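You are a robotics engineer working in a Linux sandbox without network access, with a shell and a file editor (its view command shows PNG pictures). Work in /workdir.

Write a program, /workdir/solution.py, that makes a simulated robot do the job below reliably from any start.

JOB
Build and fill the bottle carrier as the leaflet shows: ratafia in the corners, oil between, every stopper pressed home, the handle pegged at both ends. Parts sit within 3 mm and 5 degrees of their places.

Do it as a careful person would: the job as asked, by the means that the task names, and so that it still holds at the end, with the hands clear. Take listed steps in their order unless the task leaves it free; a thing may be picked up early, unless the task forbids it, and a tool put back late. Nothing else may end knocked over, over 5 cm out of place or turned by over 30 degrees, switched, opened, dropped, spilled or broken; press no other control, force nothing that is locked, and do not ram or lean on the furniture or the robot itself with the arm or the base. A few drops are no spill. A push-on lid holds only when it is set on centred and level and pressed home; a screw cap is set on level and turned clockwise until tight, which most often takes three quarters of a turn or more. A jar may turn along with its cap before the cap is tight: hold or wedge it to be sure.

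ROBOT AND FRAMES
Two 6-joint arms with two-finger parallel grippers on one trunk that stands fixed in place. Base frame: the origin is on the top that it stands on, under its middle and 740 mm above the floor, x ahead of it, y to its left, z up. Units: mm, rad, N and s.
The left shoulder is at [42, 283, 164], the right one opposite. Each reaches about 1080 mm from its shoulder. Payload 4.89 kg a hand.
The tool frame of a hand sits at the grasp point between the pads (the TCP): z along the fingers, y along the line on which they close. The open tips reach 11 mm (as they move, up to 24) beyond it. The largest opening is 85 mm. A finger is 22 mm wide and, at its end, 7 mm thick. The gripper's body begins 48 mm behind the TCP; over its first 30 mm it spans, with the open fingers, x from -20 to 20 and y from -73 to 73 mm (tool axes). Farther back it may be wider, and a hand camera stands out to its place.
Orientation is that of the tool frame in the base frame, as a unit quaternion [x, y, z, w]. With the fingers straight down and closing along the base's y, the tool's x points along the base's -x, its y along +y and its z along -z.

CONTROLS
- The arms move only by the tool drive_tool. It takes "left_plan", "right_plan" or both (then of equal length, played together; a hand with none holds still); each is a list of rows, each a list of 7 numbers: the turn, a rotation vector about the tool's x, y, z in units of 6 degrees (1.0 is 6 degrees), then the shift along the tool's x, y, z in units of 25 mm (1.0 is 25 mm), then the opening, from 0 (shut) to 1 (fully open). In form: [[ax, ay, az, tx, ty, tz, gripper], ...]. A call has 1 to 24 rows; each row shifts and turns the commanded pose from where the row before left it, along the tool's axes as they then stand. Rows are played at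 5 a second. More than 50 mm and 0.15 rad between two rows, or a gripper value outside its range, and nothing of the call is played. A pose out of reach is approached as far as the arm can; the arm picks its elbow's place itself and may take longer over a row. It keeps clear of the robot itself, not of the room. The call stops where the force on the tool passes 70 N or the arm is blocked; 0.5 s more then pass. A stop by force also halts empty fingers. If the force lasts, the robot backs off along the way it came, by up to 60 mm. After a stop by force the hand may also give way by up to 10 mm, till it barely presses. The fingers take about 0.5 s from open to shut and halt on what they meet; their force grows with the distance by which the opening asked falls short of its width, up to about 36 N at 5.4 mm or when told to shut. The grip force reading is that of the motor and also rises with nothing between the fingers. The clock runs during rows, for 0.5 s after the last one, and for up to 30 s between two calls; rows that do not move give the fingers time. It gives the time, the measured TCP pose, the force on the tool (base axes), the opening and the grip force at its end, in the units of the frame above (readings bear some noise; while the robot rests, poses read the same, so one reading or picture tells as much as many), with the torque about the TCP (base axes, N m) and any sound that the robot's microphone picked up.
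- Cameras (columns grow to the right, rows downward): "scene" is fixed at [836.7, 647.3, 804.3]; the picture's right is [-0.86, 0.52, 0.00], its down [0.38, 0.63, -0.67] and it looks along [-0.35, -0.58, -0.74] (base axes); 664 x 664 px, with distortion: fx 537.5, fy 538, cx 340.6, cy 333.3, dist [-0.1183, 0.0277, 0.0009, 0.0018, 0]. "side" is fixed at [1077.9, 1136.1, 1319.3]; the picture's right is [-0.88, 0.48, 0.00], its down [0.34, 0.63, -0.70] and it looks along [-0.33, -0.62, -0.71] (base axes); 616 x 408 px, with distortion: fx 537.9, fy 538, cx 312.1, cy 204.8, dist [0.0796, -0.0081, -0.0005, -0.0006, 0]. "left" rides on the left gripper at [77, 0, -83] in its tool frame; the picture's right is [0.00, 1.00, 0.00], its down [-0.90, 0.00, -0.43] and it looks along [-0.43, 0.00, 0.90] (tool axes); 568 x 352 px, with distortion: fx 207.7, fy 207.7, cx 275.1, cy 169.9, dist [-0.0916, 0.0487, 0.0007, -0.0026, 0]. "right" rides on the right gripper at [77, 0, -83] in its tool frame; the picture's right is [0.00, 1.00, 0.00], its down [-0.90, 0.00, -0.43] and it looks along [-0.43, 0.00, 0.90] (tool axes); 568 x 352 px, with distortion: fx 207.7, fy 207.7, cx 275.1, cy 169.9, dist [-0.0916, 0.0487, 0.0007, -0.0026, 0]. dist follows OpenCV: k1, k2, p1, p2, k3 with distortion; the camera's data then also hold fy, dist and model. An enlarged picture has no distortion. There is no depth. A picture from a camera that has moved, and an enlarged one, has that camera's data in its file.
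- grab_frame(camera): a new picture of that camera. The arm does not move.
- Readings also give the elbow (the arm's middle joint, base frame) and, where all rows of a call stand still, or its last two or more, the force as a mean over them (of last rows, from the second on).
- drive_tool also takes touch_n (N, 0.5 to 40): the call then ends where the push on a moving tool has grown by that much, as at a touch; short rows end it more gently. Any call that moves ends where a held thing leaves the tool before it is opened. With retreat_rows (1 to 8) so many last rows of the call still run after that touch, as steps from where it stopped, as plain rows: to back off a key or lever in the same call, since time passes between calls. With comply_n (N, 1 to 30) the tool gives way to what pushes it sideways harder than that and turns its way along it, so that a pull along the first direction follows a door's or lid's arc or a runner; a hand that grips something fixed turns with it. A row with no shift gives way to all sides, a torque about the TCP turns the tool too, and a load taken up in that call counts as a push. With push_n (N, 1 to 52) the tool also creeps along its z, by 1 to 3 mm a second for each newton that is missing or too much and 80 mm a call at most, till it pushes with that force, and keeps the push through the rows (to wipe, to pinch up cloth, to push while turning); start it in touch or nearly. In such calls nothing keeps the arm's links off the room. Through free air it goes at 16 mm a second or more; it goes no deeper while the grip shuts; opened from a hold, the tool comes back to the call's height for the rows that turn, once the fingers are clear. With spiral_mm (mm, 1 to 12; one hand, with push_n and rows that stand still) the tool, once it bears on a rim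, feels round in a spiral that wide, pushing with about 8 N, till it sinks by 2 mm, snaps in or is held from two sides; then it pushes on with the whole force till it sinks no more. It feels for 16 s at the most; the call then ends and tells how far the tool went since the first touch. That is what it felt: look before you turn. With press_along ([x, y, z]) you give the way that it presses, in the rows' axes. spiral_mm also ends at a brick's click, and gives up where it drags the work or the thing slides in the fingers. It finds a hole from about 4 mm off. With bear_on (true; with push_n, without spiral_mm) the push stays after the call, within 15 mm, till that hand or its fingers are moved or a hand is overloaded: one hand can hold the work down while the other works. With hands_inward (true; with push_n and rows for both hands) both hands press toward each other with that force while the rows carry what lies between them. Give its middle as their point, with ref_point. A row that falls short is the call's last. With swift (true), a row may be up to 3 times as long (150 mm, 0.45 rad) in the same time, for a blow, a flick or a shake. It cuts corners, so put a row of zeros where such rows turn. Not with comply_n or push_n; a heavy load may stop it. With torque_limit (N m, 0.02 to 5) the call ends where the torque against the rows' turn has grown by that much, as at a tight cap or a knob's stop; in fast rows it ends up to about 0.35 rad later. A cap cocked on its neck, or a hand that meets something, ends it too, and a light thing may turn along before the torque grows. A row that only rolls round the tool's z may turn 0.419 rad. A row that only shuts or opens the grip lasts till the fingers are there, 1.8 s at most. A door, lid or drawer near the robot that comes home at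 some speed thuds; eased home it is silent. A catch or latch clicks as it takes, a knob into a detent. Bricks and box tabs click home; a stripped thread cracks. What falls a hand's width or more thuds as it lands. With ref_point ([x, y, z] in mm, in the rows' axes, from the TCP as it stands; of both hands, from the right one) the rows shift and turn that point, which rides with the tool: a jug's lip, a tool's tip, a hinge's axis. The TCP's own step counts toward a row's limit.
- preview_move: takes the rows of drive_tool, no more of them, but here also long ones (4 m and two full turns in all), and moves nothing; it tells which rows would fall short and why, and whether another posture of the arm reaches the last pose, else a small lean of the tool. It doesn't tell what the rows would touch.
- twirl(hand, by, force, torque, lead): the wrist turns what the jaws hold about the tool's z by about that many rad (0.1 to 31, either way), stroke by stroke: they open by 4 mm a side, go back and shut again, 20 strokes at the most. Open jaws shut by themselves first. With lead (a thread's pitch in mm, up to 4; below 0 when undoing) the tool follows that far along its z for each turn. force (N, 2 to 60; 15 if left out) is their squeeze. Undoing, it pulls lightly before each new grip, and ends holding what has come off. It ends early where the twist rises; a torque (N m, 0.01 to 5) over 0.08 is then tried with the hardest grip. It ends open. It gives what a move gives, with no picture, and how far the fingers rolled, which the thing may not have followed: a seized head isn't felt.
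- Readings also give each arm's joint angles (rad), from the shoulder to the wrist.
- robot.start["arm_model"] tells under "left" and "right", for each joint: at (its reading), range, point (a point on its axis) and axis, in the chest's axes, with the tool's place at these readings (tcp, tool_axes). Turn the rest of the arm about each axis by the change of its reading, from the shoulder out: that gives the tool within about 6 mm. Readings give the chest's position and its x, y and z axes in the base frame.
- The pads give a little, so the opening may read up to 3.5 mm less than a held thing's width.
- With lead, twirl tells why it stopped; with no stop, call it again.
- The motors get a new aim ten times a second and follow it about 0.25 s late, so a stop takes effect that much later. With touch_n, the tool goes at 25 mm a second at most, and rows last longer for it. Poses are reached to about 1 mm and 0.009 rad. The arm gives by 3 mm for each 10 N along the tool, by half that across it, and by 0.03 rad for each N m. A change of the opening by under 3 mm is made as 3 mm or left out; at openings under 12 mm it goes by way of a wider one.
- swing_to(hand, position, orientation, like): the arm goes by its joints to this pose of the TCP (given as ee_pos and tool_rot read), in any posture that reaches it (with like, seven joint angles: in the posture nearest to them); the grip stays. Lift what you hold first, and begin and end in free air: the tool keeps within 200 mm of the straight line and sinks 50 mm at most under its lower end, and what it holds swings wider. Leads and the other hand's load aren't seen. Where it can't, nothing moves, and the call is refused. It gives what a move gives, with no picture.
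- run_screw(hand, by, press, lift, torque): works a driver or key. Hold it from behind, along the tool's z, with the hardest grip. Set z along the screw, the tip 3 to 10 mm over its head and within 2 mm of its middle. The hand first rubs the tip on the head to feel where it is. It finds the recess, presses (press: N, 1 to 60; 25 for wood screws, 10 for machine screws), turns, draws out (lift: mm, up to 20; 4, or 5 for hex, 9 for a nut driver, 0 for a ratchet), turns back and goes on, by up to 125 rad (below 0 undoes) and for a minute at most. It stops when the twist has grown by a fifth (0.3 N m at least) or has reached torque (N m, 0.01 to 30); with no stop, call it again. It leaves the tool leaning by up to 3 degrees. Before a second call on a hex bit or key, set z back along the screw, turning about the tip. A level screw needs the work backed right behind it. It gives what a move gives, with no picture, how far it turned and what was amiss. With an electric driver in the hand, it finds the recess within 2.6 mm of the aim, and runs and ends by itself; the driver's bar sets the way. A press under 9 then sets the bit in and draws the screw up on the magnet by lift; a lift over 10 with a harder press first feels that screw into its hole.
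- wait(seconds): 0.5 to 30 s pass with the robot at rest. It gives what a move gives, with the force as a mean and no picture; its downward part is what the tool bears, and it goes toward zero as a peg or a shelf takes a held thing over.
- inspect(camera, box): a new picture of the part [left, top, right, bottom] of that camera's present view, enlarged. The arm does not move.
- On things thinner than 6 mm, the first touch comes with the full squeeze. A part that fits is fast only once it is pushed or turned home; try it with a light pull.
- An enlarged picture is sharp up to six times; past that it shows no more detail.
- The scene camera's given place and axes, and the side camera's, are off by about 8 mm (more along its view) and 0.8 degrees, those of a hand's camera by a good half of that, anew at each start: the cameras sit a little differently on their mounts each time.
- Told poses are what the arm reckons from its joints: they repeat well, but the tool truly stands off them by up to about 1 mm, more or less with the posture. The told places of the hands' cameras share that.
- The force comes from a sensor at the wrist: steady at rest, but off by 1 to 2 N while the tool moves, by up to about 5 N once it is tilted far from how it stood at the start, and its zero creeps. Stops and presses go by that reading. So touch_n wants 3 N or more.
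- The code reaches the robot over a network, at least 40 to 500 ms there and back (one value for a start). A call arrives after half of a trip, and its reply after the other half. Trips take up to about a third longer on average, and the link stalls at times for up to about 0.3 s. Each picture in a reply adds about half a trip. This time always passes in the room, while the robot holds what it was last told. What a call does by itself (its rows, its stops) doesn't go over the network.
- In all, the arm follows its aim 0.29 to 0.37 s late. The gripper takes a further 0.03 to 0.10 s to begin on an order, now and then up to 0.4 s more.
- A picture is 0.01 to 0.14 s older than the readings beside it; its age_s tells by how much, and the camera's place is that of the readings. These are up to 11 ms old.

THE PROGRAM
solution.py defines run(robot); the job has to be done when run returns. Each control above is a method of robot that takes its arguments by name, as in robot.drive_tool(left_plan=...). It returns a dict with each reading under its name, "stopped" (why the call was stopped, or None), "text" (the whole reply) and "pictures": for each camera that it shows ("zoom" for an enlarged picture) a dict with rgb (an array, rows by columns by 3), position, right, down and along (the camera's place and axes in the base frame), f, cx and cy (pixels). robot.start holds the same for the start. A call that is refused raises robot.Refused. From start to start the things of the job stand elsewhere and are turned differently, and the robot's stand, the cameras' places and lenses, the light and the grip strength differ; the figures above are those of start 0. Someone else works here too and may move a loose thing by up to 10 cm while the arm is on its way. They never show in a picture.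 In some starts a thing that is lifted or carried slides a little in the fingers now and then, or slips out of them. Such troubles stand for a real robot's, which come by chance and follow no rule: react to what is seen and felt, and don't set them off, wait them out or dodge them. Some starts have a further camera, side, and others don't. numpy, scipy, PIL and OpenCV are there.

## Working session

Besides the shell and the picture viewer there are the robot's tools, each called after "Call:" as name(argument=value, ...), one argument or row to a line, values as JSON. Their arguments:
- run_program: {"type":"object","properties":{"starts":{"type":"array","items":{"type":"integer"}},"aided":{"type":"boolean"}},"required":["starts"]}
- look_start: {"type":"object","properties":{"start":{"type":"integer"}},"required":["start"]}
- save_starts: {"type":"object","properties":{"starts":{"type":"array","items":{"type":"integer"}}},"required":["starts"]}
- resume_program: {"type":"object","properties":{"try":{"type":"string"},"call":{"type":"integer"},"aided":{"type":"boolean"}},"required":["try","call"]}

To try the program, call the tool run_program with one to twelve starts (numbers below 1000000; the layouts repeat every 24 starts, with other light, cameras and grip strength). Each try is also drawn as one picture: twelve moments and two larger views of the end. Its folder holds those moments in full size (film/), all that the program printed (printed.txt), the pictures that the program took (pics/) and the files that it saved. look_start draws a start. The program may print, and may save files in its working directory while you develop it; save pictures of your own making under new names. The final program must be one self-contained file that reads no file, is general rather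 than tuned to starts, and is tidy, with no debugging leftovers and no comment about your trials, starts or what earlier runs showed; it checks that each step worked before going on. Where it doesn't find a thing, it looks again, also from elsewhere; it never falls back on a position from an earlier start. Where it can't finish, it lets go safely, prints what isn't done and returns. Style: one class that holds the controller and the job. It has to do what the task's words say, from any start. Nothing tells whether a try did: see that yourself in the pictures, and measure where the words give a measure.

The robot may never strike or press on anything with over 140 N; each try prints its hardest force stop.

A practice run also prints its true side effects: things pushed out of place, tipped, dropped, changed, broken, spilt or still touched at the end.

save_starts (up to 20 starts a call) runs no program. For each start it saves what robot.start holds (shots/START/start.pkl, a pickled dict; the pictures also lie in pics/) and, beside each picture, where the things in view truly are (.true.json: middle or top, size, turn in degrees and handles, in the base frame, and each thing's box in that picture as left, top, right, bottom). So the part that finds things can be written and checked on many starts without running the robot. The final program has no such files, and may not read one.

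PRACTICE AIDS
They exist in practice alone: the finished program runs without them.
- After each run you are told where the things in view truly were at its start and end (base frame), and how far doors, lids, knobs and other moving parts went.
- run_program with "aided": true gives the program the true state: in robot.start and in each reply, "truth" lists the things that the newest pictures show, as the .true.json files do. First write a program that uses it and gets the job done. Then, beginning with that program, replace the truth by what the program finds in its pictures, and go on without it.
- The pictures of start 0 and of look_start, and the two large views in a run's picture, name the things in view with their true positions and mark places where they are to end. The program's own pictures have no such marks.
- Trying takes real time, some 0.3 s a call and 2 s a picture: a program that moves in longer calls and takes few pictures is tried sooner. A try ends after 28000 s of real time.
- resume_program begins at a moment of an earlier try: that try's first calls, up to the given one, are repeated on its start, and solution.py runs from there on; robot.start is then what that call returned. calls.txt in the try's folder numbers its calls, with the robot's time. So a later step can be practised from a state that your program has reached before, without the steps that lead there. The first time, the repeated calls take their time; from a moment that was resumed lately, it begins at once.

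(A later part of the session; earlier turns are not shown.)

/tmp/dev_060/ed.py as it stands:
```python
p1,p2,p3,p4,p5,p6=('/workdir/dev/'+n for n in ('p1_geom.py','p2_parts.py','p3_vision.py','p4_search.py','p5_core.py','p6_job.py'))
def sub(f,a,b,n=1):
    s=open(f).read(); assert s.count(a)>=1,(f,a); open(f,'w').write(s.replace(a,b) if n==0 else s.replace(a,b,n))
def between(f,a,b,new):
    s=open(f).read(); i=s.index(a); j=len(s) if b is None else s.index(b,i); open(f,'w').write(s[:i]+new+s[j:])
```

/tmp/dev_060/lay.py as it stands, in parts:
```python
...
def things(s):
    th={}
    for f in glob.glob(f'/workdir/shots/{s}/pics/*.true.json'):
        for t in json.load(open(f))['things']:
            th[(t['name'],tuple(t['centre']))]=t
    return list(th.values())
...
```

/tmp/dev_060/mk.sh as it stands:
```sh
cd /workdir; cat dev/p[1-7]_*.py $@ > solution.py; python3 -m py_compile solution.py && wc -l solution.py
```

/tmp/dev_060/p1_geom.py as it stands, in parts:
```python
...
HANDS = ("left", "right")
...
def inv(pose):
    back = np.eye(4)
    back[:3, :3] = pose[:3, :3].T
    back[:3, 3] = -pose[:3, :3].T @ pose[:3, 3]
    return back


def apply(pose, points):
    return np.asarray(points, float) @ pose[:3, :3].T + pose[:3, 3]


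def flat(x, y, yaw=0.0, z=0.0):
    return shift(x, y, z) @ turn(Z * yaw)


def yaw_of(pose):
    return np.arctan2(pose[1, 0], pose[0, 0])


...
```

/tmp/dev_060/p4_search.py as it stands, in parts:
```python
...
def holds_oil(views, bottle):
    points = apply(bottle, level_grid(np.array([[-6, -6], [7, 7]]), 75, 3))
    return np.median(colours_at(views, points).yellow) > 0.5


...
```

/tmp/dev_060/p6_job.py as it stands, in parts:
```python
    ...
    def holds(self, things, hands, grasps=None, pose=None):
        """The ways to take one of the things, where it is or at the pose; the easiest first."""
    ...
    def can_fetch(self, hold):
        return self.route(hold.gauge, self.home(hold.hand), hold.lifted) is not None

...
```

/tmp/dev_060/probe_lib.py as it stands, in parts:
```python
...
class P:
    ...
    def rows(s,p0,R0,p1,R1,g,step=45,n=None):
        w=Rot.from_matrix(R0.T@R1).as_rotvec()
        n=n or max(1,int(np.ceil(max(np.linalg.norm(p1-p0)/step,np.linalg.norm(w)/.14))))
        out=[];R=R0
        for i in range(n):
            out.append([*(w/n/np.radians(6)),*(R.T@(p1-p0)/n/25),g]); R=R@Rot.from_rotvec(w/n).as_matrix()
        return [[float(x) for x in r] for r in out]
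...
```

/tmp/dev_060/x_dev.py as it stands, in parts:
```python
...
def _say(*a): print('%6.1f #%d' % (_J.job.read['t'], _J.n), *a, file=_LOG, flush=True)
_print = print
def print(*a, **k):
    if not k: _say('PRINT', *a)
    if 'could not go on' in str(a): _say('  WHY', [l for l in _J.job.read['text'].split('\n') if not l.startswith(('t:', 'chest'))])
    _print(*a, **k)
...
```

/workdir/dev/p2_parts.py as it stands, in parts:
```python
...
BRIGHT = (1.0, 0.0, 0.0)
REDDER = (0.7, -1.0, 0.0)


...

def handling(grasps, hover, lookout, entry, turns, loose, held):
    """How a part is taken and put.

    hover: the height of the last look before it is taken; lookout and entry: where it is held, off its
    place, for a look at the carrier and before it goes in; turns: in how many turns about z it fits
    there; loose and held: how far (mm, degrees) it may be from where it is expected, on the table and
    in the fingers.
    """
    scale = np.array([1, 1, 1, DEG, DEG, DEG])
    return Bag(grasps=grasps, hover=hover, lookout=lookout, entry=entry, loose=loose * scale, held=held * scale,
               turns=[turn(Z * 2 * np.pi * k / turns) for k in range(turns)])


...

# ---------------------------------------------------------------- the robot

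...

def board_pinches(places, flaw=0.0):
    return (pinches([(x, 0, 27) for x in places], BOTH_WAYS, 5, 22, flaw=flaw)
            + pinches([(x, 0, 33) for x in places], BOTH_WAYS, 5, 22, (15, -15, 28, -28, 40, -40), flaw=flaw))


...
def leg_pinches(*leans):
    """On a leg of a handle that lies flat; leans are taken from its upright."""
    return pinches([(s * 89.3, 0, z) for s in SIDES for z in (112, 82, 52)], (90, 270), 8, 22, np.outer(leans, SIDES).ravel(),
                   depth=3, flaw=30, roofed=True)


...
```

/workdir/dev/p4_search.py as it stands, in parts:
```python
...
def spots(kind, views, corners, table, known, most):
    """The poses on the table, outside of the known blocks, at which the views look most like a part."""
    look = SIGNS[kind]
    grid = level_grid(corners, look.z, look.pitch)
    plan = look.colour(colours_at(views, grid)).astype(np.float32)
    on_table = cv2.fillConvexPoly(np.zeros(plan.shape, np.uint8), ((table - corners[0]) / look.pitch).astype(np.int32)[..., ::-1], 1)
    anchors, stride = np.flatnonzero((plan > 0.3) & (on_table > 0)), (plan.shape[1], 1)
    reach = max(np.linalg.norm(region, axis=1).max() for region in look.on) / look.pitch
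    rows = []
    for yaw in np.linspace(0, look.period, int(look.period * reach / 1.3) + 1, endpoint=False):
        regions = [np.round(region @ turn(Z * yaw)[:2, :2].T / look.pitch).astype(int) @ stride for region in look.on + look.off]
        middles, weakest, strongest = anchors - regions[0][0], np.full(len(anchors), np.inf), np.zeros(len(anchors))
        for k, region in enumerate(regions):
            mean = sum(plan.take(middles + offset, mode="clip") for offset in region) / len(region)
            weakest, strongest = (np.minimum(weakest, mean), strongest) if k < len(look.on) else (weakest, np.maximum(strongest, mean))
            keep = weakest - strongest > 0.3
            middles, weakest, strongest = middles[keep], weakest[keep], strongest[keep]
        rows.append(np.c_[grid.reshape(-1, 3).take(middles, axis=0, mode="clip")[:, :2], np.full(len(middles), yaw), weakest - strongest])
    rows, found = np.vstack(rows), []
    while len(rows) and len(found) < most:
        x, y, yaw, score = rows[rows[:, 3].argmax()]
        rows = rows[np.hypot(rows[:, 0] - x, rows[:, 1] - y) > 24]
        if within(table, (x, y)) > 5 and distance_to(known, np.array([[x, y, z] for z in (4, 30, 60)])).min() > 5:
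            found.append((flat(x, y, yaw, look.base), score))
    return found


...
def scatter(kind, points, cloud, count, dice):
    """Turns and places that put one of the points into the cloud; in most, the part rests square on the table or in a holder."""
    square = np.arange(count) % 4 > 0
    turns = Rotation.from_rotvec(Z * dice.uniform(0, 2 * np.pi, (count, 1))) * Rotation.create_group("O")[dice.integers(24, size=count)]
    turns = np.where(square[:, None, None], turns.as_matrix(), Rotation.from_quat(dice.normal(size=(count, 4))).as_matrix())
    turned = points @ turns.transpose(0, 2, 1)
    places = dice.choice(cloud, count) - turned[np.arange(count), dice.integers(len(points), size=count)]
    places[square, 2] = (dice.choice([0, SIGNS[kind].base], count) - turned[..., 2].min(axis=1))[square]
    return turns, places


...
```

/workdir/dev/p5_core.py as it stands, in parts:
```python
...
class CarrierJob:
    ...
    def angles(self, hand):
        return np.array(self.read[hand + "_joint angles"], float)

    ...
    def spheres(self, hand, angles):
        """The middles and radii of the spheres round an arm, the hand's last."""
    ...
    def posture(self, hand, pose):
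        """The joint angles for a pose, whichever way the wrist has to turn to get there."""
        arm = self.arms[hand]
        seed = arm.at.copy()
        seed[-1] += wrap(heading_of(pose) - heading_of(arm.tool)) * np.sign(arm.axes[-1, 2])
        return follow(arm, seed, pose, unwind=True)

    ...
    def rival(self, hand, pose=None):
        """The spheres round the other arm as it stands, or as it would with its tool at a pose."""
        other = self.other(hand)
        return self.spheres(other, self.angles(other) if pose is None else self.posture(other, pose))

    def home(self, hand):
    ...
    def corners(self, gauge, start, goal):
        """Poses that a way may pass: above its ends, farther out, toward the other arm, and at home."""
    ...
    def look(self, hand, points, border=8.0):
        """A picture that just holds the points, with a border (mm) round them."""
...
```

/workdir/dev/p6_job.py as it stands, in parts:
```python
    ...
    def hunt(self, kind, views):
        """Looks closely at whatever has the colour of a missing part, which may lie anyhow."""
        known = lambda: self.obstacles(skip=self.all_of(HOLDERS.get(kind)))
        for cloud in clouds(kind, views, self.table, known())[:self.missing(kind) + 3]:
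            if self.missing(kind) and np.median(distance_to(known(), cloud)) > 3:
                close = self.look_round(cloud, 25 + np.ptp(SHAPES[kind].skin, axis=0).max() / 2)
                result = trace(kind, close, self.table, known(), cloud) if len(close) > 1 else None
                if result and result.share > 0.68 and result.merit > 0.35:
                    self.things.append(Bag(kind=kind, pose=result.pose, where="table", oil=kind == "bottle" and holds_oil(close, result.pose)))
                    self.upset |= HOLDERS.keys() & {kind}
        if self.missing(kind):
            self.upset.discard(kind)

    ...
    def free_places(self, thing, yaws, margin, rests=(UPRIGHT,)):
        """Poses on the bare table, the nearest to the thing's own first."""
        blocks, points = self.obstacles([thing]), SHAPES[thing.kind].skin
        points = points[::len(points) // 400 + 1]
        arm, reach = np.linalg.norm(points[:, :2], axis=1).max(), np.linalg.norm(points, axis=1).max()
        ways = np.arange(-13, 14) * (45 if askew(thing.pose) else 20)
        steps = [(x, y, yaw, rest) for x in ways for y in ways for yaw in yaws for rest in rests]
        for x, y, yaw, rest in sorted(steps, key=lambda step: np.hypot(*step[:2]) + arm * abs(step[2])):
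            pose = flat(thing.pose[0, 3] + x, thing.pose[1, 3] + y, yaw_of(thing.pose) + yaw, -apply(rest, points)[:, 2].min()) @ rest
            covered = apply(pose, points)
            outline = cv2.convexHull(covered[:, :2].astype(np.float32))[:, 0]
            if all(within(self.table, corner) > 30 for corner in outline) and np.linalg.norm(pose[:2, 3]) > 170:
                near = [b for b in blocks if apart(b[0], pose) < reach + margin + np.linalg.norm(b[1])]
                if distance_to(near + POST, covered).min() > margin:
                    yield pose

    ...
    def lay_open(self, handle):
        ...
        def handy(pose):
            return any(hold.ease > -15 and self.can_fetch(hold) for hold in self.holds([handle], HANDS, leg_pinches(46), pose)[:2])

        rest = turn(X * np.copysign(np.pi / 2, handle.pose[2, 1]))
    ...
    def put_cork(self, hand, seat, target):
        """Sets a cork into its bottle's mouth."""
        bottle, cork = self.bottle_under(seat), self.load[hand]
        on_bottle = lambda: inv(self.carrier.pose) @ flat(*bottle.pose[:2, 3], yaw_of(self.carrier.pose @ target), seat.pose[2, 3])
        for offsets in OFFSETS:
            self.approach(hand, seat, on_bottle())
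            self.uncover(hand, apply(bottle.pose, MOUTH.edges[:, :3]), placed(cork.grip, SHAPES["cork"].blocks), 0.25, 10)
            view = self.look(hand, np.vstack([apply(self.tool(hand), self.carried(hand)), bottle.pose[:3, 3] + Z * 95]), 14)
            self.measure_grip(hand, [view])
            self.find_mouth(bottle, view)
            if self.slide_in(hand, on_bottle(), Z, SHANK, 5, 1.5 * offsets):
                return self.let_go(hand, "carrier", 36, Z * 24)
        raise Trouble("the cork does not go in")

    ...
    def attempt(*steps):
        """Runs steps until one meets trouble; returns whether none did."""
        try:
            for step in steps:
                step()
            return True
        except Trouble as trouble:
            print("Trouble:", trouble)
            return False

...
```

Call:
run_program(
  starts=[192,193,194,195,196,197,198,199],
)

```text
start 192: the program ran to its end; ended at 1254 s after 527 calls; force stops 0; side effects: none; picture: runs/061_start192/film.png
truly, at the start (base frame, mm): wooden bottle carrier middle [457.0, 30.0, 29.0], turned 80.0 degrees; long divider middle [364.0, -179.0, 37.0], turned 71.0 degrees; short divider middle [448.0, -209.0, 37.0], turned 71.0 degrees; short divider middle [406.0, -194.0, 37.0], turned 71.0 degrees; small ratafia bottle middle [586.0, -118.0, 63.0], turned 41.0 degrees; small oil bottle middle [594.0, -231.0, 63.0], turned 72.0 degrees; small ratafia bottle middle [538.0, -306.0, 63.0], turned 177.0 degrees; small ratafia bottle middle [525.0, 221.0, 63.0], turned 115.0 degrees; small oil bottle middle [497.0, 336.0, 63.0], turned -22.0 degrees; small ratafia bottle middle [600.0, 235.0, 63.0], turned 90.0 degrees; carrier handle middle [412.0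, 441.0, 100.0], turned -178.0 degrees; handle peg middle [640.0, 25.0, 9.0], turned -91.0 degrees; handle peg middle [565.0, 114.0, 9.0], turned 103.0 degrees; cork stopper middle [418.0, 221.0, 21.0], turned 94.0 degrees; cork stopper middle [415.0, 269.0, 21.0], turned 94.0 degrees; cork stopper middle [412.0, 317.0, 21.0], turned 94.0 degrees
truly, at the end (base frame, mm): wooden bottle carrier middle [438.0, 9.0, 29.0], turned 120.0 degrees; long divider middle [438.0, 9.0, 31.0], turned 120.0 degrees; short divider middle [425.0, 32.0, 31.0], turned 30.0 degrees; short divider middle [451.0, -14.0, 31.0], turned 30.0 degrees; small ratafia bottle middle [434.0, 69.0, 69.0], turned 41.0 degrees; small oil bottle middle [415.0, -4.0, 69.0], turned 102.0 degrees; small ratafia bottle middle [388.0, 43.0, 69.0], turned -153.0 degrees; small ratafia bottle middle [487.0, -23.0, 69.0], turned 56.0 degrees; small oil bottle middle [461.0, 22.0, 69.0], turned 67.0 degrees; small ratafia bottle middle [442.0, -50.0, 69.0], turned 30.0 degrees; carrier handle middle [438.0, 9.0, 100.0], turned 120.0 degrees; handle peg middle [388.0, 95.0, 35.0], turned 120.0 degrees; handle peg middle [487.0, -77.0, 35.0], turned -60.0 degrees; cork stopper middle [461.0, 22.0, 132.0], turned 123.0 degrees; cork stopper middle [434.0, 69.0, 132.0], turned -26.0 degrees; cork stopper middle [487.0, -23.0, 132.0], turned -57.0 degrees
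The carrier is built and filled.

start 193: the program ran to its end; ended at 1258 s after 560 calls; force stops 0; side effects: none; picture: runs/061_start193/film.png
truly, at the start (base frame, mm): wooden bottle carrier middle [416.0, -70.0, 29.0], turned 6.0 degrees; long divider middle [383.0, -306.0, 37.0], turned 73.0 degrees; short divider middle [469.0, -332.0, 37.0], turned 73.0 degrees; short divider middle [426.0, -319.0, 37.0], turned 73.0 degrees; small ratafia bottle middle [419.0, -180.0, 63.0], turned 90.0 degrees; small oil bottle middle [542.0, -291.0, 63.0], turned 114.0 degrees; small ratafia bottle middle [541.0, -382.0, 63.0], turned -135.0 degrees; small ratafia bottle middle [527.0, 74.0, 63.0], turned 106.0 degrees; small oil bottle middle [554.0, 233.0, 63.0], turned 118.0 degrees; small ratafia bottle middle [627.0, 144.0, 63.0], turned 111.0 degrees; carrier handle middle [474.0, 356.0, 100.0], turned -173.0 degrees; handle peg middle [665.0, -59.0, 9.0], turned -60.0 degrees; handle peg middle [612.0, 77.0, 9.0], turned 55.0 degrees; cork stopper middle [457.0, 73.0, 21.0], turned 101.0 degrees; cork stopper middle [447.0, 120.0, 21.0], turned 101.0 degrees; cork stopper middle [438.0, 167.0, 21.0], turned 101.0 degrees
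truly, at the end (base frame, mm): wooden bottle carrier middle [534.0, -70.0, 29.0], turned 36.0 degrees; long divider middle [534.0, -69.0, 31.0], turned -144.0 degrees; short divider middle [513.0, -85.0, 31.0], turned 126.0 degrees; short divider middle [556.0, -54.0, 31.0], turned 126.0 degrees; small ratafia bottle middle [562.0, -17.0, 69.0], turned 96.0 degrees; small oil bottle middle [550.0, -91.0, 69.0], turned 121.0 degrees; small ratafia bottle middle [506.0, -122.0, 69.0], turned -159.0 degrees; small ratafia bottle middle [475.0, -79.0, 69.0], turned 143.0 degrees; small oil bottle middle [519.0, -48.0, 69.0], turned 94.0 degrees; small ratafia bottle middle [593.0, -59.0, 69.0], turned 147.0 degrees; carrier handle middle [535.0, -70.0, 100.0], turned -144.0 degrees; handle peg middle [455.0, -128.0, 35.0], turned -144.0 degrees; handle peg middle [615.0, -11.0, 35.0], turned 36.0 degrees; cork stopper middle [475.0, -79.0, 132.0], turned 17.0 degrees; cork stopper middle [562.0, -17.0, 132.0], turned 137.0 degrees; cork stopper middle [519.0, -48.0, 132.0], turned 137.0 degrees
The carrier is built and filled.

start 194: the program ran to its end; ended at 1238 s after 522 calls; force stops 0; side effects: none; picture: runs/061_start194/film.png
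truly, at the start (base frame, mm): wooden bottle carrier middle [448.0, -91.0, 29.0], turned -141.0 degrees; long divider middle [356.0, -345.0, 37.0], turned 96.0 degrees; short divider middle [446.0, -335.0, 37.0], turned 96.0 degrees; short divider middle [401.0, -340.0, 37.0], turned 96.0 degrees; small ratafia bottle middle [513.0, -247.0, 63.0], turned 60.0 degrees; small oil bottle middle [590.0, -350.0, 63.0], turned 50.0 degrees; small ratafia bottle middle [407.0, -476.0, 63.0], turned 111.0 degrees; small ratafia bottle middle [529.0, 58.0, 63.0], turned 81.0 degrees; small oil bottle middle [507.0, 157.0, 63.0], turned 111.0 degrees; small ratafia bottle middle [591.0, 167.0, 63.0], turned 111.0 degrees; carrier handle middle [453.0, 279.0, 100.0], turned 177.0 degrees; handle peg middle [602.0, -78.0, 9.0], turned 117.0 degrees; handle peg middle [663.0, -65.0, 9.0], turned 99.0 degrees; cork stopper middle [391.0, 64.0, 21.0], turned 63.0 degrees; cork stopper middle [413.0, 107.0, 21.0], turned 63.0 degrees; cork stopper middle [435.0, 150.0, 21.0], turned 63.0 degrees
truly, at the end (base frame, mm): wooden bottle carrier middle [467.0, -71.0, 29.0], turned -121.0 degrees; long divider middle [467.0, -70.0, 31.0], turned -121.0 degrees; short divider middle [481.0, -48.0, 31.0], turned -31.0 degrees; short divider middle [453.0, -93.0, 31.0], turned -31.0 degrees; small ratafia bottle middle [472.0, -11.0, 69.0], turned 92.0 degrees; small oil bottle middle [491.0, -84.0, 69.0], turned -36.0 degrees; small ratafia bottle middle [463.0, -130.0, 69.0], turned -100.0 degrees; small ratafia bottle middle [418.0, -102.0, 69.0], turned 80.0 degrees; small oil bottle middle [445.0, -56.0, 69.0], turned 110.0 degrees; small ratafia bottle middle [518.0, -38.0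, 69.0], turned 79.0 degrees; carrier handle middle [467.0, -70.0, 100.0], turned 59.0 degrees; handle peg middle [416.0, -156.0, 35.0], turned -121.0 degrees; handle peg middle [518.0, 15.0, 35.0], turned 58.0 degrees; cork stopper middle [463.0, -130.0, 132.0], turned 62.0 degrees; cork stopper middle [418.0, -102.0, 132.0], turned 2.0 degrees; cork stopper middle [491.0, -84.0, 132.0], turned -27.0 degrees
The carrier is built and filled.

start 195: the program ran to its end; ended at 1296 s after 577 calls; force stops 0; side effects: none; picture: runs/061_start195/film.png
truly, at the start (base frame, mm): wooden bottle carrier middle [438.0, 37.0, 29.0], turned 92.0 degrees; long divider middle [365.0, -185.0, 37.0], turned 83.0 degrees; short divider middle [454.0, -196.0, 37.0], turned 83.0 degrees; short divider middle [410.0, -191.0, 37.0], turned 83.0 degrees; small ratafia bottle middle [584.0, -93.0, 63.0], turned -86.0 degrees; small oil bottle middle [519.0, -201.0, 63.0], turned 101.0 degrees; small ratafia bottle middle [532.0, -291.0, 63.0], turned 94.0 degrees; small ratafia bottle middle [498.0, 220.0, 63.0], turned 105.0 degrees; small oil bottle middle [480.0, 348.0, 63.0], turned 89.0 degrees; small ratafia bottle middle [611.0, 245.0, 63.0], turned 83.0 degrees; carrier handle middle [464.0, 475.0, 100.0], turned 178.0 degrees; handle peg middle [615.0, 45.0, 9.0], turned -90.0 degrees; handle peg middle [559.0, 111.0, 9.0], turned -84.0 degrees; cork stopper middle [368.0, 191.0, 21.0], turned 75.0 degrees; cork stopper middle [381.0, 237.0, 21.0], turned 75.0 degrees; cork stopper middle [393.0, 284.0, 21.0], turned 75.0 degrees
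truly, at the end (base frame, mm): wooden bottle carrier middle [439.0, 33.0, 29.0], turned 92.0 degrees; long divider middle [439.0, 34.0, 31.0], turned 92.0 degrees; short divider middle [440.0, 7.0, 31.0], turned -178.0 degrees; short divider middle [437.0, 60.0, 31.0], turned 2.0 degrees; small ratafia bottle middle [468.0, -18.0, 69.0], turned -114.0 degrees; small oil bottle middle [465.0, 36.0, 69.0], turned 133.0 degrees; small ratafia bottle middle [464.0, 89.0, 69.0], turned 96.0 degrees; small ratafia bottle middle [414.0, -21.0, 69.0], turned 50.0 degrees; small oil bottle middle [414.0, 35.0, 69.0], turned 61.0 degrees; small ratafia bottle middle [411.0, 86.0, 69.0], turned 19.0 degrees; carrier handle middle [439.0, 34.0, 100.0], turned 92.0 degrees; handle peg middle [436.0, 133.0, 35.0], turned 92.0 degrees; handle peg middle [443.0, -65.0, 35.0], turned -88.0 degrees; cork stopper middle [468.0, -18.0, 132.0], turned 46.0 degrees; cork stopper middle [414.0, -21.0, 132.0], turned -14.0 degrees; cork stopper middle [414.0, 35.0, 132.0], turned 137.0 degrees
The carrier is built and filled.

start 196: the program ran to its end; ended at 1296 s after 564 calls; force stops 0; side effects: none; picture: runs/061_start196/film.png
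truly, at the start (base frame, mm): wooden bottle carrier middle [435.0, -54.0, 29.0], turned 67.0 degrees; long divider middle [309.0, -321.0, 37.0], turned 116.0 degrees; short divider middle [390.0, -282.0, 37.0], turned 116.0 degrees; short divider middle [350.0, -302.0, 37.0], turned 116.0 degrees; small ratafia bottle middle [568.0, -223.0, 63.0], turned 97.0 degrees; small oil bottle middle [603.0, -295.0, 63.0], turned 52.0 degrees; small ratafia bottle middle [556.0, -406.0, 63.0], turned 77.0 degrees; small ratafia bottle middle [503.0, 125.0, 63.0], turned 126.0 degrees; small oil bottle middle [533.0, 245.0, 63.0], turned 113.0 degrees; small ratafia bottle middle [598.0, 119.0, 63.0], turned 35.0 degrees; carrier handle middle [420.0, 365.0, 100.0], turned 177.0 degrees; handle peg middle [589.0, -133.0, 9.0], turned 46.0 degrees; handle peg middle [580.0, 28.0, 9.0], turned 73.0 degrees; cork stopper middle [426.0, 149.0, 21.0], turned 87.0 degrees; cork stopper middle [428.0, 197.0, 21.0], turned 87.0 degrees; cork stopper middle [430.0, 245.0, 21.0], turned 87.0 degrees
truly, at the end (base frame, mm): wooden bottle carrier middle [436.0, -54.0, 29.0], turned 66.0 degrees; long divider middle [436.0, -54.0, 31.0], turned -114.0 degrees; short divider middle [447.0, -29.0, 31.0], turned 156.0 degrees; short divider middle [425.0, -78.0, 31.0], turned 156.0 degrees; small ratafia bottle middle [433.0, 6.0, 69.0], turned 145.0 degrees; small oil bottle middle [412.0, -44.0, 69.0], turned 88.0 degrees; small ratafia bottle middle [390.0, -92.0, 69.0], turned 110.0 degrees; small ratafia bottle middle [439.0, -112.0, 69.0], turned 102.0 degrees; small oil bottle middle [460.0, -65.0, 69.0], turned 89.0 degrees; small ratafia bottle middle [482.0, -14.0, 69.0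], turned 42.0 degrees; carrier handle middle [436.0, -54.0, 100.0], turned 66.0 degrees; handle peg middle [397.0, -145.0, 35.0], turned -114.0 degrees; handle peg middle [476.0, 37.0, 35.0], turned 66.0 degrees; cork stopper middle [482.0, -14.0, 132.0], turned 124.0 degrees; cork stopper middle [433.0, 6.0, 132.0], turned -26.0 degrees; cork stopper middle [412.0, -44.0, 132.0], turned 34.0 degrees
Trouble: the bottle slipped out of the fingers
The carrier is built and filled.

start 197: the program ran to its end; ended at 1211 s after 533 calls; force stops 0; side effects: none; picture: runs/061_start197/film.png
truly, at the start (base frame, mm): wooden bottle carrier middle [466.0, -29.0, 29.0], turned 92.0 degrees; long divider middle [364.0, -240.0, 37.0], turned 91.0 degrees; short divider middle [454.0, -239.0, 37.0], turned 91.0 degrees; short divider middle [409.0, -239.0, 37.0], turned 91.0 degrees; small ratafia bottle middle [599.0, -197.0, 63.0], turned 90.0 degrees; small oil bottle middle [518.0, -236.0, 63.0], turned 138.0 degrees; small ratafia bottle middle [608.0, -404.0, 63.0], turned 49.0 degrees; small ratafia bottle middle [654.0, 1.0, 63.0], turned -142.0 degrees; small oil bottle middle [501.0, 216.0, 63.0], turned 111.0 degrees; small ratafia bottle middle [613.0, 175.0, 63.0], turned 101.0 degrees; carrier handle middle [501.0, 368.0, 100.0], turned 161.0 degrees; handle peg middle [609.0, -90.0, 9.0], turned 12.0 degrees; handle peg middle [587.0, 54.0, 9.0], turned 91.0 degrees; cork stopper middle [417.0, 163.0, 21.0], turned 95.0 degrees; cork stopper middle [413.0, 211.0, 21.0], turned 95.0 degrees; cork stopper middle [409.0, 259.0, 21.0], turned 95.0 degrees
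truly, at the end (base frame, mm): wooden bottle carrier middle [467.0, -29.0, 29.0], turned 92.0 degrees; long divider middle [467.0, -29.0, 31.0], turned 92.0 degrees; short divider middle [469.0, -56.0, 31.0], turned -178.0 degrees; short divider middle [467.0, -2.0, 31.0], turned -178.0 degrees; small ratafia bottle middle [492.0, 26.0, 69.0], turned 92.0 degrees; small oil bottle middle [441.0, -29.0, 69.0], turned 171.0 degrees; small ratafia bottle middle [496.0, -82.0, 69.0], turned -159.0 degrees; small ratafia bottle middle [443.0, -84.0, 69.0], turned -110.0 degrees; small oil bottle middle [494.0, -28.0, 69.0], turned 81.0 degrees; small ratafia bottle middle [440.0, 23.0, 69.0], turned 44.0 degrees; carrier handle middle [467.0, -30.0, 100.0], turned 92.0 degrees; handle peg middle [471.0, -128.0, 35.0], turned -88.0 degrees; handle peg middle [464.0, 70.0, 35.0], turned 92.0 degrees; cork stopper middle [443.0, -84.0, 132.0], turned 67.0 degrees; cork stopper middle [440.0, 23.0, 132.0], turned 37.0 degrees; cork stopper middle [441.0, -29.0, 132.0], turned 96.0 degrees
The carrier is built and filled.

start 198: the program ran to its end; ended at 1274 s after 512 calls; force stops 0; side effects: none; picture: runs/061_start198/film.png
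truly, at the start (base frame, mm): wooden bottle carrier middle [473.0, -54.0, 29.0], turned 87.0 degrees; long divider middle [342.0, -251.0, 37.0], turned 74.0 degrees; short divider middle [428.0, -276.0, 37.0], turned 74.0 degrees; short divider middle [385.0, -263.0, 37.0], turned 74.0 degrees; small ratafia bottle middle [531.0, -207.0, 63.0], turned -62.0 degrees; small oil bottle middle [620.0, -279.0, 63.0], turned -124.0 degrees; small ratafia bottle middle [566.0, -366.0, 63.0], turned 73.0 degrees; small ratafia bottle middle [521.0, 97.0, 63.0], turned 96.0 degrees; small oil bottle middle [522.0, 168.0, 63.0], turned 113.0 degrees; small ratafia bottle middle [612.0, 108.0, 63.0], turned 138.0 degrees; carrier handle middle [417.0, 363.0, 100.0], turned 153.0 degrees; handle peg middle [637.0, -195.0, 9.0], turned 63.0 degrees; handle peg middle [571.0, -12.0, 9.0], turned 100.0 degrees; cork stopper middle [453.0, 114.0, 21.0], turned 90.0 degrees; cork stopper middle [453.0, 162.0, 21.0], turned 90.0 degrees; cork stopper middle [453.0, 210.0, 21.0], turned 90.0 degrees
truly, at the end (base frame, mm): wooden bottle carrier middle [473.0, -54.0, 29.0], turned 87.0 degrees; long divider middle [474.0, -54.0, 31.0], turned 86.0 degrees; short divider middle [472.0, -81.0, 31.0], turned -3.0 degrees; short divider middle [476.0, -28.0, 31.0], turned -3.0 degrees; small ratafia bottle middle [450.0, 1.0, 69.0], turned -6.0 degrees; small oil bottle middle [500.0, -56.0, 69.0], turned -68.0 degrees; small ratafia bottle middle [497.0, -109.0, 69.0], turned -140.0 degrees; small ratafia bottle middle [443.0, -106.0, 69.0], turned 92.0 degrees; small oil bottle middle [448.0, -52.0, 69.0], turned 79.0 degrees; small ratafia bottle middle [504.0, -3.0, 69.0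], turned 74.0 degrees; carrier handle middle [473.0, -54.0, 100.0], turned 86.0 degrees; handle peg middle [479.0, 45.0, 35.0], turned 87.0 degrees; handle peg middle [468.0, -153.0, 35.0], turned -93.0 degrees; cork stopper middle [504.0, -3.0, 132.0], turned 56.0 degrees; cork stopper middle [450.0, 1.0, 132.0], turned 28.0 degrees; cork stopper middle [448.0, -52.0, 132.0], turned 87.0 degrees
The carrier is built and filled.

start 199: the program ran to its end; ended at 1396 s after 604 calls; force stops 0; side effects: none; picture: runs/061_start199/film.png
truly, at the start (base frame, mm): wooden bottle carrier middle [420.0, 2.0, 29.0], turned 88.0 degrees; long divider middle [317.0, -179.0, 37.0], turned 82.0 degrees; short divider middle [406.0, -193.0, 37.0], turned 82.0 degrees; short divider middle [361.0, -186.0, 37.0], turned 82.0 degrees; small ratafia bottle middle [491.0, -163.0, 63.0], turned 72.0 degrees; small oil bottle middle [517.0, -265.0, 63.0], turned -166.0 degrees; small ratafia bottle middle [399.0, -360.0, 63.0], turned 88.0 degrees; small ratafia bottle middle [452.0, 177.0, 63.0], turned 106.0 degrees; small oil bottle middle [465.0, 250.0, 63.0], turned 109.0 degrees; small ratafia bottle middle [599.0, 193.0, 63.0], turned 91.0 degrees; carrier handle middle [509.0, 379.0, 100.0], turned 146.0 degrees; handle peg middle [520.0, -87.0, 9.0], turned -76.0 degrees; handle peg middle [605.0, -6.0, 9.0], turned 115.0 degrees; cork stopper middle [333.0, 155.0, 21.0], turned 81.0 degrees; cork stopper middle [341.0, 202.0, 21.0], turned 81.0 degrees; cork stopper middle [348.0, 249.0, 21.0], turned 81.0 degrees
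truly, at the end (base frame, mm): wooden bottle carrier middle [419.0, 1.0, 29.0], turned 79.0 degrees; long divider middle [420.0, 1.0, 31.0], turned 79.0 degrees; short divider middle [424.0, 27.0, 31.0], turned -11.0 degrees; short divider middle [415.0, -26.0, 31.0], turned -11.0 degrees; small ratafia bottle middle [383.0, -45.0, 69.0], turned 90.0 degrees; small oil bottle middle [446.0, -3.0, 69.0], turned -148.0 degrees; small ratafia bottle middle [435.0, -57.0, 69.0], turned -134.0 degrees; small ratafia bottle middle [457.0, 49.0, 69.0], turned 95.0 degrees; small oil bottle middle [393.0, 6.0, 69.0], turned 68.0 degrees; small ratafia bottle middle [405.0, 58.0, 69.0], turned 19.0 degrees; carrier handle middle [419.0, 1.0, 100.0], turned 79.0 degrees; handle peg middle [400.0, -96.0, 35.0], turned -101.0 degrees; handle peg middle [438.0, 98.0, 35.0], turned 79.0 degrees; cork stopper middle [457.0, 49.0, 132.0], turned 40.0 degrees; cork stopper middle [405.0, 58.0, 132.0], turned -20.0 degrees; cork stopper middle [446.0, -3.0, 132.0], turned 126.0 degrees
Trouble: the handle slipped out of the fingers
The carrier is built and filled.
```

View /workdir/runs/061_start193/film.png

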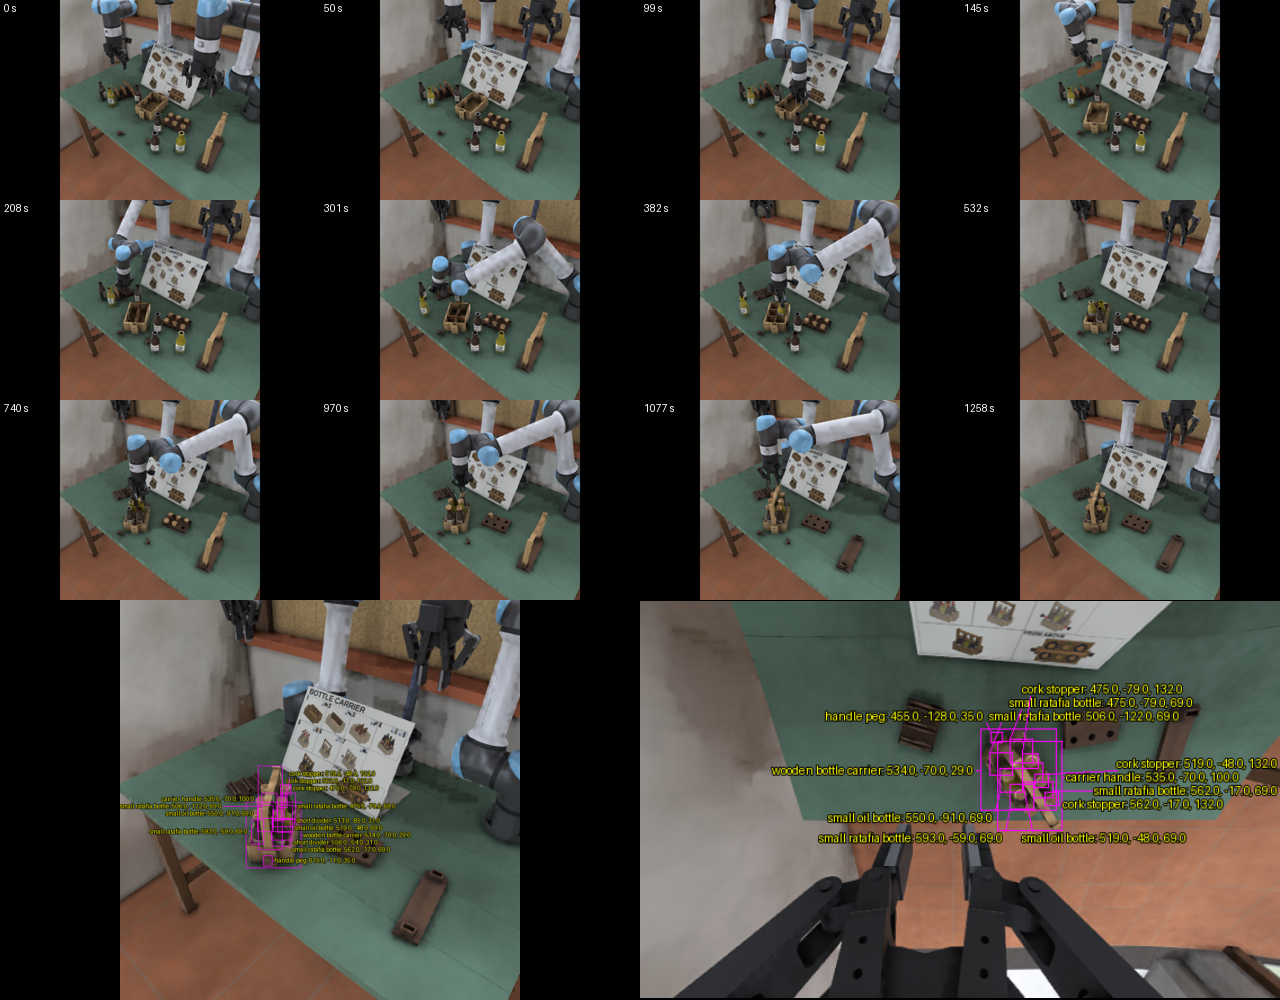

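```bash
cd /workdir; cut -c1-260 /tmp/sim_a.txt; for s in 196 199; do echo == $s; grep -E "PRINT|SETDOWN|STOCK|TRACE" runs/061_start$s/log.txt | cut -c1-200; done
```

```text
51 ok least 3 rows 2580 cpu 83 []
52 ok least 9 rows 2737 cpu 95 ['moved peg 0mm 60deg']
54 ok least 9 rows 2700 cpu 91 ['moved carrier 20mm 0deg']
56 ok least 15 rows 2453 cpu 97 []
53 ok least 4 rows 2837 cpu 288 ['moved peg 108mm 30deg', 'moved peg 0mm -30deg']
57 ok least 2 rows 2794 cpu 125 ['moved carrier 20mm 60deg', 'moved peg 20mm -150deg']
58 ok least 1 rows 2885 cpu 117 ['moved carrier 0mm 20deg', 'LEEWAY 12 no handle is within reach', 'moved peg 0mm -60deg']
59 ok least 3 rows 2757 cpu 111 ['moved carrier 57mm -10deg']
60 ok least 7 rows 2691 cpu 103 ['moved carrier 45mm -60deg', 'moved peg 20mm 30deg']
61 ok least 1 rows 2763 cpu 118 ['moved carrier 28mm -20deg', 'moved peg 102mm -30deg']
62 ok least 0 rows 2663 cpu 92 ['moved peg 0mm 120deg']
64 ok least 2 rows 2707 cpu 86 ['moved peg 40mm -30deg']
== 196
  67.2 #33 STOCK True leafle(302.6 5.4 0.0|-4.1 t0.0) carrie(434.7 -53.4 0.0|66.7 t0.0) handle(419.1 364.6 12.0|177.0 t0.0) long d(309.0 -320.6 12.0|115.6 t0.0) short (390.0 -281.6 12.0|115.9 t0.0) sh
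 445.3 #198 PRINT Trouble: the bottle slipped out of the fingers
 514.2 #226 STOCK True leafle(302.7 4.9 0.0|-4.0 t0.0) carrie(434.9 -53.0 0.0|66.7 t0.0) handle(419.1 364.7 12.0|-2.8 t0.0) cork(425.0 149.7 6.0|0.0 t0.0) cork(376.9 151.2 6.0|0.0 t0.0) cork(380.8 246
1295.8 #564 PRINT The carrier is built and filled.
== 199
  67.2 #33 STOCK True leafle(272.1 -99.8 0.0|0.0 t0.0) carrie(418.8 1.6 0.0|88.5 t0.0) handle(508.4 379.0 12.0|146.1 t0.0) long d(316.2 -179.3 12.0|81.8 t0.0) short (360.8 -185.9 12.0|81.9 t0.0) short
 102.9 #40 SETDOWN right (418.8 1.6 0.0|78.5 t0.0)
1049.0 #466 PRINT Trouble: the handle slipped out of the fingers
1174.4 #518 STOCK False leafle(272.2 -99.6 0.0|-0.0 t0.0) carrie(418.8 0.8 0.0|79.0 t0.0) peg(522.3 -97.5 9.0|105.1 t0.0) peg(599.5 3.8 9.0|-64.3 t0.0)
1216.4 #533 TRACE fit95 handle [113, 114, 115, 116, 117, 118] cloud 3172 [505.4 379.9 89.3] -> (508.7 379.9 10.8|146.1 t0.1) zz 1.00 sh 0.92 merit 0.67 n 2250 low 10.7
1395.5 #604 PRINT The carrier is built and filled.
```

```bash
cd /workdir && awk 'length>130{print FILENAME": "FNR": "length}' dev/p[1-7]_*.py; python3 - <<'EOF'
import ast,re,glob,collections
src=''.join(open(f).read() for f in sorted(glob.glob('/workdir/dev/p[1-7]_*.py')))
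tree=ast.parse(src)
names=collections.Counter(re.findall(r'[A-Za-z_][A-Za-z_0-9]*',re.sub(r'"""[\s\S]*?"""','',src)))
for n in ast.walk(tree):
    if isinstance(n,(ast.FunctionDef,ast.ClassDef)) and names[n.name]<2: print('unused def',n.name)
    if isinstance(n,ast.Name) and isinstance(n.ctx,ast.Store) and names[n.id]<2: print('unused name',n.id,n.lineno)
    if isinstance(n,ast.Attribute) and isinstance(n.ctx,ast.Store) and names[n.attr]<2: print('unused attr',n.attr,n.lineno)
    if isinstance(n,ast.keyword) and n.arg and names[n.arg]<2: print('single kw',n.arg,n.value.lineno)
for f in ast.walk(tree):
    if isinstance(f,ast.FunctionDef):
        loads={x.id for x in ast.walk(f) if isinstance(x,ast.Name) and isinstance(x.ctx,ast.Load)}
        for a in f.args.args:
            if a.arg not in loads and a.arg!='self': print('unused arg',f.name,a.arg)
        for x in ast.walk(f):
            if isinstance(x,ast.Name) and isinstance(x.ctx,ast.Store) and x.id not in loads and x.id!='_': print('unused local',f.name,x.id)
EOF
cat dev/x_dev.py | head -90 | cut -c1-220
```

```text
dev/p4_search.py: 138: 133
dev/p4_search.py: 147: 135
dev/p4_search.py: 150: 138
dev/p4_search.py: 223: 136
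dev/p6_job.py: 101: 143
dev/p6_job.py: 283: 134
dev/p6_job.py: 382: 131
dev/p6_job.py: 565: 131
unused def run
unused name REDDER 241
unused def __init__
single kw borderMode 566
single kw reverse 919
single kw posinf 743
single kw return_inverse 1122
single kw push_n 1352
single kw spiral_mm 1352
single kw press_along 1352
single kw default 1632
single kw loss 704
single kw f_scale 704
single kw indexing 717
single kw ignore_value 917
single kw iterations 835


# ================================================================ development logging
import zlib as _zl, base64 as _b64, pickle as _pk, time as _tm, traceback as _tb, os as _os
_J = Bag(job=None, n=0, fits=[], views={}, checks={})
def _P(p): return '(%.1f %.1f %.1f|%.1f t%.1f)' % (*p[:3, 3], yaw_of(p) / DEG, tilt_of(p) / DEG)
def _F(v, n=1): return '[' + ' '.join('%.*f' % (n, x) for x in v) + ']'
_LOG = open('log.txt', 'w')
def _say(*a): print('%6.1f #%d' % (_J.job.read['t'], _J.n), *a, file=_LOG, flush=True)
_print = print
def print(*a, **k):
    if not k: _say('PRINT', *a)
    if 'could not go on' in str(a): _say('  WHY', [l for l in _J.job.read['text'].split('\n') if not l.startswith(('t:', 'chest'))])
    _print(*a, **k)
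class _Robot:
    def __init__(s, r): s.r = r; s.start = r.start; s.Refused = r.Refused
    def __getattr__(s, k):
        def f(**kw):
            _J.n += 1
            return getattr(s.r, k)(**kw)
        return f
_fit = fit
def fit(part, guess, views, span, pivot=(0, 0, 0), blockers=(), budget=2500):
    r = _fit(part, guess, views, span, pivot, blockers, budget)
    if budget not in (600, 800) and part is not PADS and _J.job.carrier is not None:
        name = ([k for k in SHAPES if SHAPES[k] is part] + ['other'])[0]
        d = step_of(shift(*-np.array(pivot, float)) @ inv(guess) @ r.pose @ shift(*pivot))
        _say('  fit%d %s %s sh %.2f n %d d' % (len(_J.fits), name, [v.id for v in views], r.share, r.count), _F(d[:3]), _F(d[3:] / DEG), _P(r.pose))
        _J.fits.append(dict(kind=name, guess=guess, pose=r.pose, span=span, pivot=pivot, blockers=list(blockers), views=[(v.id, v.pose) for v in views]))
    return r
def _wrap(name, before=None, after=None):
    old = getattr(CarrierJob, name)
    def new(s, *a, **k):
        try:
            if before: before(s, *a, **k)
        except Exception as e: _say('LOGERR', name, e)
        r = old(s, *a, **k)
        try:
            if after: after(s, r, *a, **k)
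        except Exception as e: _say('LOGERR', name, e)
        return r
    setattr(CarrierJob, name, new)
def _snap(s, v, *a):
    v.id = len(_J.views)
    _J.views[v.id] = dict(jpg=cv2.imencode('.jpg', v.rgb, [1, 97])[1], f=v.f, centre=v.centre, hand=v.hand, tool=v.tool, blockers=list(v.blockers), mount=s.mount[v.hand], call=_J.n)
_wrap('snap', after=_snap)
_wrap('drive', after=lambda s, r, h, p, width=None, **o: (r or o or width is not None) and _say('  drive', h, o, 'w', width, '->', s.width(h), _P(s.tool(h)), 'F', _F(s.force(h)), (r or '').replace('the force on the tool 
_wrap('drive', after=lambda s, r, *a, **k: [_say('  EXTRA', k, s.read[k]) for k in s.read if k not in _KNOWN and not any(w in k for w in ('mean force', 'joints allow', 'stopped in row'))])
_KNOWN = {'t', 'text', 'stopped', 'pictures', 'chest position', 'chest axes', 'truth'} | {h + '_' + k for h in HANDS for k in ('ee_pos', 'tool_rot', 'force', 'torque', 'width', 'grasp_force', 'joint angles', 'elbow')}
def _state(j): return _pk.dumps({k: ({h: {a: (np.zeros(b.shape, 'u1') if a == 'rgb' else b) for a, b in v[h].items()} for h in HANDS} if k == 'lens' else v) for k, v in vars(j).items() if k not in ('robot', 'skins', 'rea
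def _check(s, *a): _J.checks[_J.n] = _zl.compress(_state(s)); _say('CHECK')
_wrap('fill', before=_check)
_wrap('make_room', before=_check)
_wrap('lift_hands', before=_check)
_wrap('pick', after=_check)
_wrap('drive', after=lambda s, r, h, *a, **k: getattr(_J, 'g', None) is not None and _J.e.append(_F(step_of(inv(s.tool(h)) @ _J.g)[:3], 1)))
_wrap('settle', before=lambda s, h, g, *a: vars(_J).update(n0=_J.n, g=g, e=[]), after=lambda s, r, h, g, *a: _say('  settle', ''.join(_J.e[:-1]), _F(step_of(inv(s.tool(h)) @ g)[:3], 2), _F(step_of(inv(s.tool(h)) @ g)[3:]
_wrap('pick', before=lambda s, o: _say('PICK', o.hand, o.thing.kind, _P(o.thing.pose), 'heading %.0f tilt %.0f' % (heading_of(o.lifted) / DEG, tilt_of(o.lifted) / DEG), 'cpu %.0f' % _tm.process_time()))
_wrap('spiral', after=lambda s, r, h, *a: _say('  SPIRAL', _P(s.tool(h)), [l for l in s.read['text'].split('\n') if not l.startswith(('left_', 'right_', 't:', 'chest'))]))
_wrap('set_down', before=lambda s, h, p: _say('SETDOWN', h, _P(p)))
_wrap('watch', after=lambda s, r, h, *a: _say('  watch', r, _P(s.tool(s.other(h)))))
_wrap('slide_in', after=lambda s, r, h, t, b, *a, **k: _say('  slide_in', r, 'short %.2f' % s.short_of(h, t, b)))
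_wrap('take_stock', after=lambda s, r, *a: _say('STOCK', r, ' '.join(t.kind[:6] + _P(t.pose) for t in s.things if t.where == 'table' or t.kind in ('carrier', 'leaflet'))))
_trace = trace
def trace(kind, views, table, known, cloud):
    r = _trace(kind, views, table, known, cloud)
    _say('TRACE fit%d' % len(_J.fits), kind, [v.id for v in views], 'cloud', len(cloud), _F(cloud.mean(0)), '->', _P(r.pose), 'zz %.2f sh %.2f merit %.2f n %d' % (r.pose[2, 2], r.share, r.merit, r.count), 'low %.1f' % ap
    _J.fits.append(dict(kind=kind, guess=r.pose, pose=r.pose, span=np.zeros(6), pivot=np.zeros(3), blockers=list(known), views=[(v.id, v.pose) for v in views], cloud=cloud))
    return r
_wrap('survey', after=_check)
def run(robot):
    if '_RESUME' in globals():
        j = _J.job = CarrierJob.__new__(CarrierJob)
        vars(j).update(_pk.loads(_zl.decompress(_b64.b64decode(_RESUME[1]))), robot=_Robot(robot), skins={}, read=robot.start)
        _J.n = _RESUME[0]
        for old, new in zip(j.seats, seats()): old.pose = new.pose
        vars(j).setdefault('upset', set()); vars(j).setdefault('leeway', 0)
        if '_patch' in globals(): _patch(j)
        _skip = set() if '_SURVEY' in globals() else {'lift_hands', 'survey'}
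        for name in list(_skip):
            setattr(j, name, lambda name=name: delattr(j, name))
    else:
        j = _J.job = CarrierJob(_Robot(robot))
    try:
        j.work()
    except Exception:
        _say(_tb.format_exc()); _print(_tb.format_exc()[-500:])
    _pk.dump(dict(checks=_J.checks, fits=_J.fits, views=_J.views, things=j.things, mount=j.mount, table=j.table, job={k: v for k, v in vars(j).items() if k not in ('robot', 'skins', 'lift_hands', 'survey', 'work', 'clear
```

```bash
cd /workdir && cat > /tmp/e.py <<'EOF'
exec(open('/workdir/dev/ed.py').read())
sub(p2,'REDDER = (0.7, -1.0, 0.0)\n','')
sub(p4,'''    on_table = cv2.fillConvexPoly(np.zeros(plan.shape, np.uint8), ((table - corners[0]) / look.pitch).astype(np.int32)[..., ::-1], 1)
''','''    border = ((table - corners[0]) / look.pitch).astype(np.int32)[..., ::-1]
    on_table = cv2.fillConvexPoly(np.zeros(plan.shape, np.uint8), border, 1)
''')
sub(p4,'''            weakest, strongest = (np.minimum(weakest, mean), strongest) if k < len(look.on) else (weakest, np.maximum(strongest, mean))
''','''            if k < len(look.on):
                weakest = np.minimum(weakest, mean)
            else:
                strongest = np.maximum(strongest, mean)
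''')
sub(p4,'''        rows.append(np.c_[grid.reshape(-1, 3).take(middles, axis=0, mode="clip")[:, :2], np.full(len(middles), yaw), weakest - strongest])
''','''        places = grid.reshape(-1, 3).take(middles, axis=0, mode="clip")[:, :2]
        rows.append(np.c_[places, np.full(len(middles), yaw), weakest - strongest])
''')
sub(p4,'''    turns = Rotation.from_rotvec(Z * dice.uniform(0, 2 * np.pi, (count, 1))) * Rotation.create_group("O")[dice.integers(24, size=count)]
''','''    spins = Rotation.from_rotvec(Z * dice.uniform(0, 2 * np.pi, (count, 1)))
    turns = spins * Rotation.create_group("O")[dice.integers(24, size=count)]
''')
sub(p6,'''                    self.things.append(Bag(kind=kind, pose=result.pose, where="table", oil=kind == "bottle" and holds_oil(close, result.pose)))
''','''                    oil = kind == "bottle" and holds_oil(close, result.pose)
                    self.things.append(Bag(kind=kind, pose=result.pose, where="table", oil=oil))
''')
sub(p6,'''            pose = flat(thing.pose[0, 3] + x, thing.pose[1, 3] + y, yaw_of(thing.pose) + yaw, -apply(rest, points)[:, 2].min()) @ rest
''','''            height = -apply(rest, points)[:, 2].min()
            pose = flat(thing.pose[0, 3] + x, thing.pose[1, 3] + y, yaw_of(thing.pose) + yaw, height) @ rest
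''')
sub(p6,'''            return any(hold.ease > -15 and self.can_fetch(hold) for hold in self.holds([handle], HANDS, leg_pinches(46), pose)[:2])
''','''            holds = self.holds([handle], HANDS, leg_pinches(46), pose)[:2]
            return any(hold.ease > -15 and self.can_fetch(hold) for hold in holds)
''')
sub(p6,'''        on_bottle = lambda: inv(self.carrier.pose) @ flat(*bottle.pose[:2, 3], yaw_of(self.carrier.pose @ target), seat.pose[2, 3])
        for offsets''','''
        def on_bottle():
            return inv(self.carrier.pose) @ flat(*bottle.pose[:2, 3], yaw_of(self.carrier.pose @ target), seat.pose[2, 3])

        for offsets''')
sub(p6,'''        """Runs steps until one meets trouble; returns whether none did."""''','''        """Runs steps until one meets trouble, foreseen or not; returns whether none did."""''')
sub(p6,'except Trouble as trouble:','except Exception as trouble:')
sub(p5,'''        return self.spheres(other, self.angles(other) if pose is None else self.posture(other, pose))
''','''        angles = None if pose is None else self.posture(other, pose)
        return self.spheres(other, self.angles(other) if angles is None else angles)
''')
# group the handling tables under their own heading
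s=open(p2).read()
i,j=s.index('def handling('),s.index('# ---------------------------------------------------------------- the robot')
part=s[i:j]; s=s[:i]+s[j:]
k=s.index('def board_pinches')
s=s[:k]+'# ---------------------------------------------------------------- how the parts are held\n\n'+part+s[k:]
open(p2,'w').write(s)
sub('/workdir/dev/x_dev.py',"    if not k: _say('PRINT', *a)\n","    if not k: _say('PRINT', *a)\n    if len(a) > 1 and isinstance(a[1], Exception) and not isinstance(a[1], Trouble): _say(_tb.format_exc()); _print('UNFORESEEN', _tb.format_exc()[-400:])\n")
EOF
python3 /tmp/e.py && sh dev/mk.sh dev/x_dev.py && sed -n 15,24p dev/p2_parts.py && cut -c1-260 /tmp/sim_a.txt | tail -n +13
```

```text
2201 solution.py
def shape(blocks, edges, tone=None):
    """Tone is the mix of red, green and blue in which the part stands out from what is behind it."""
    return Bag(blocks=blocks, edges=edges, tone=tone, skin=skin(blocks, 12))


def boxy(blocks, pitch, tone=None):
    return shape(blocks, edges_of(blocks, pitch), tone)


def carrier_shape():
65 ok least 10 rows 2747 cpu 99 ['moved peg 28mm -30deg']
```

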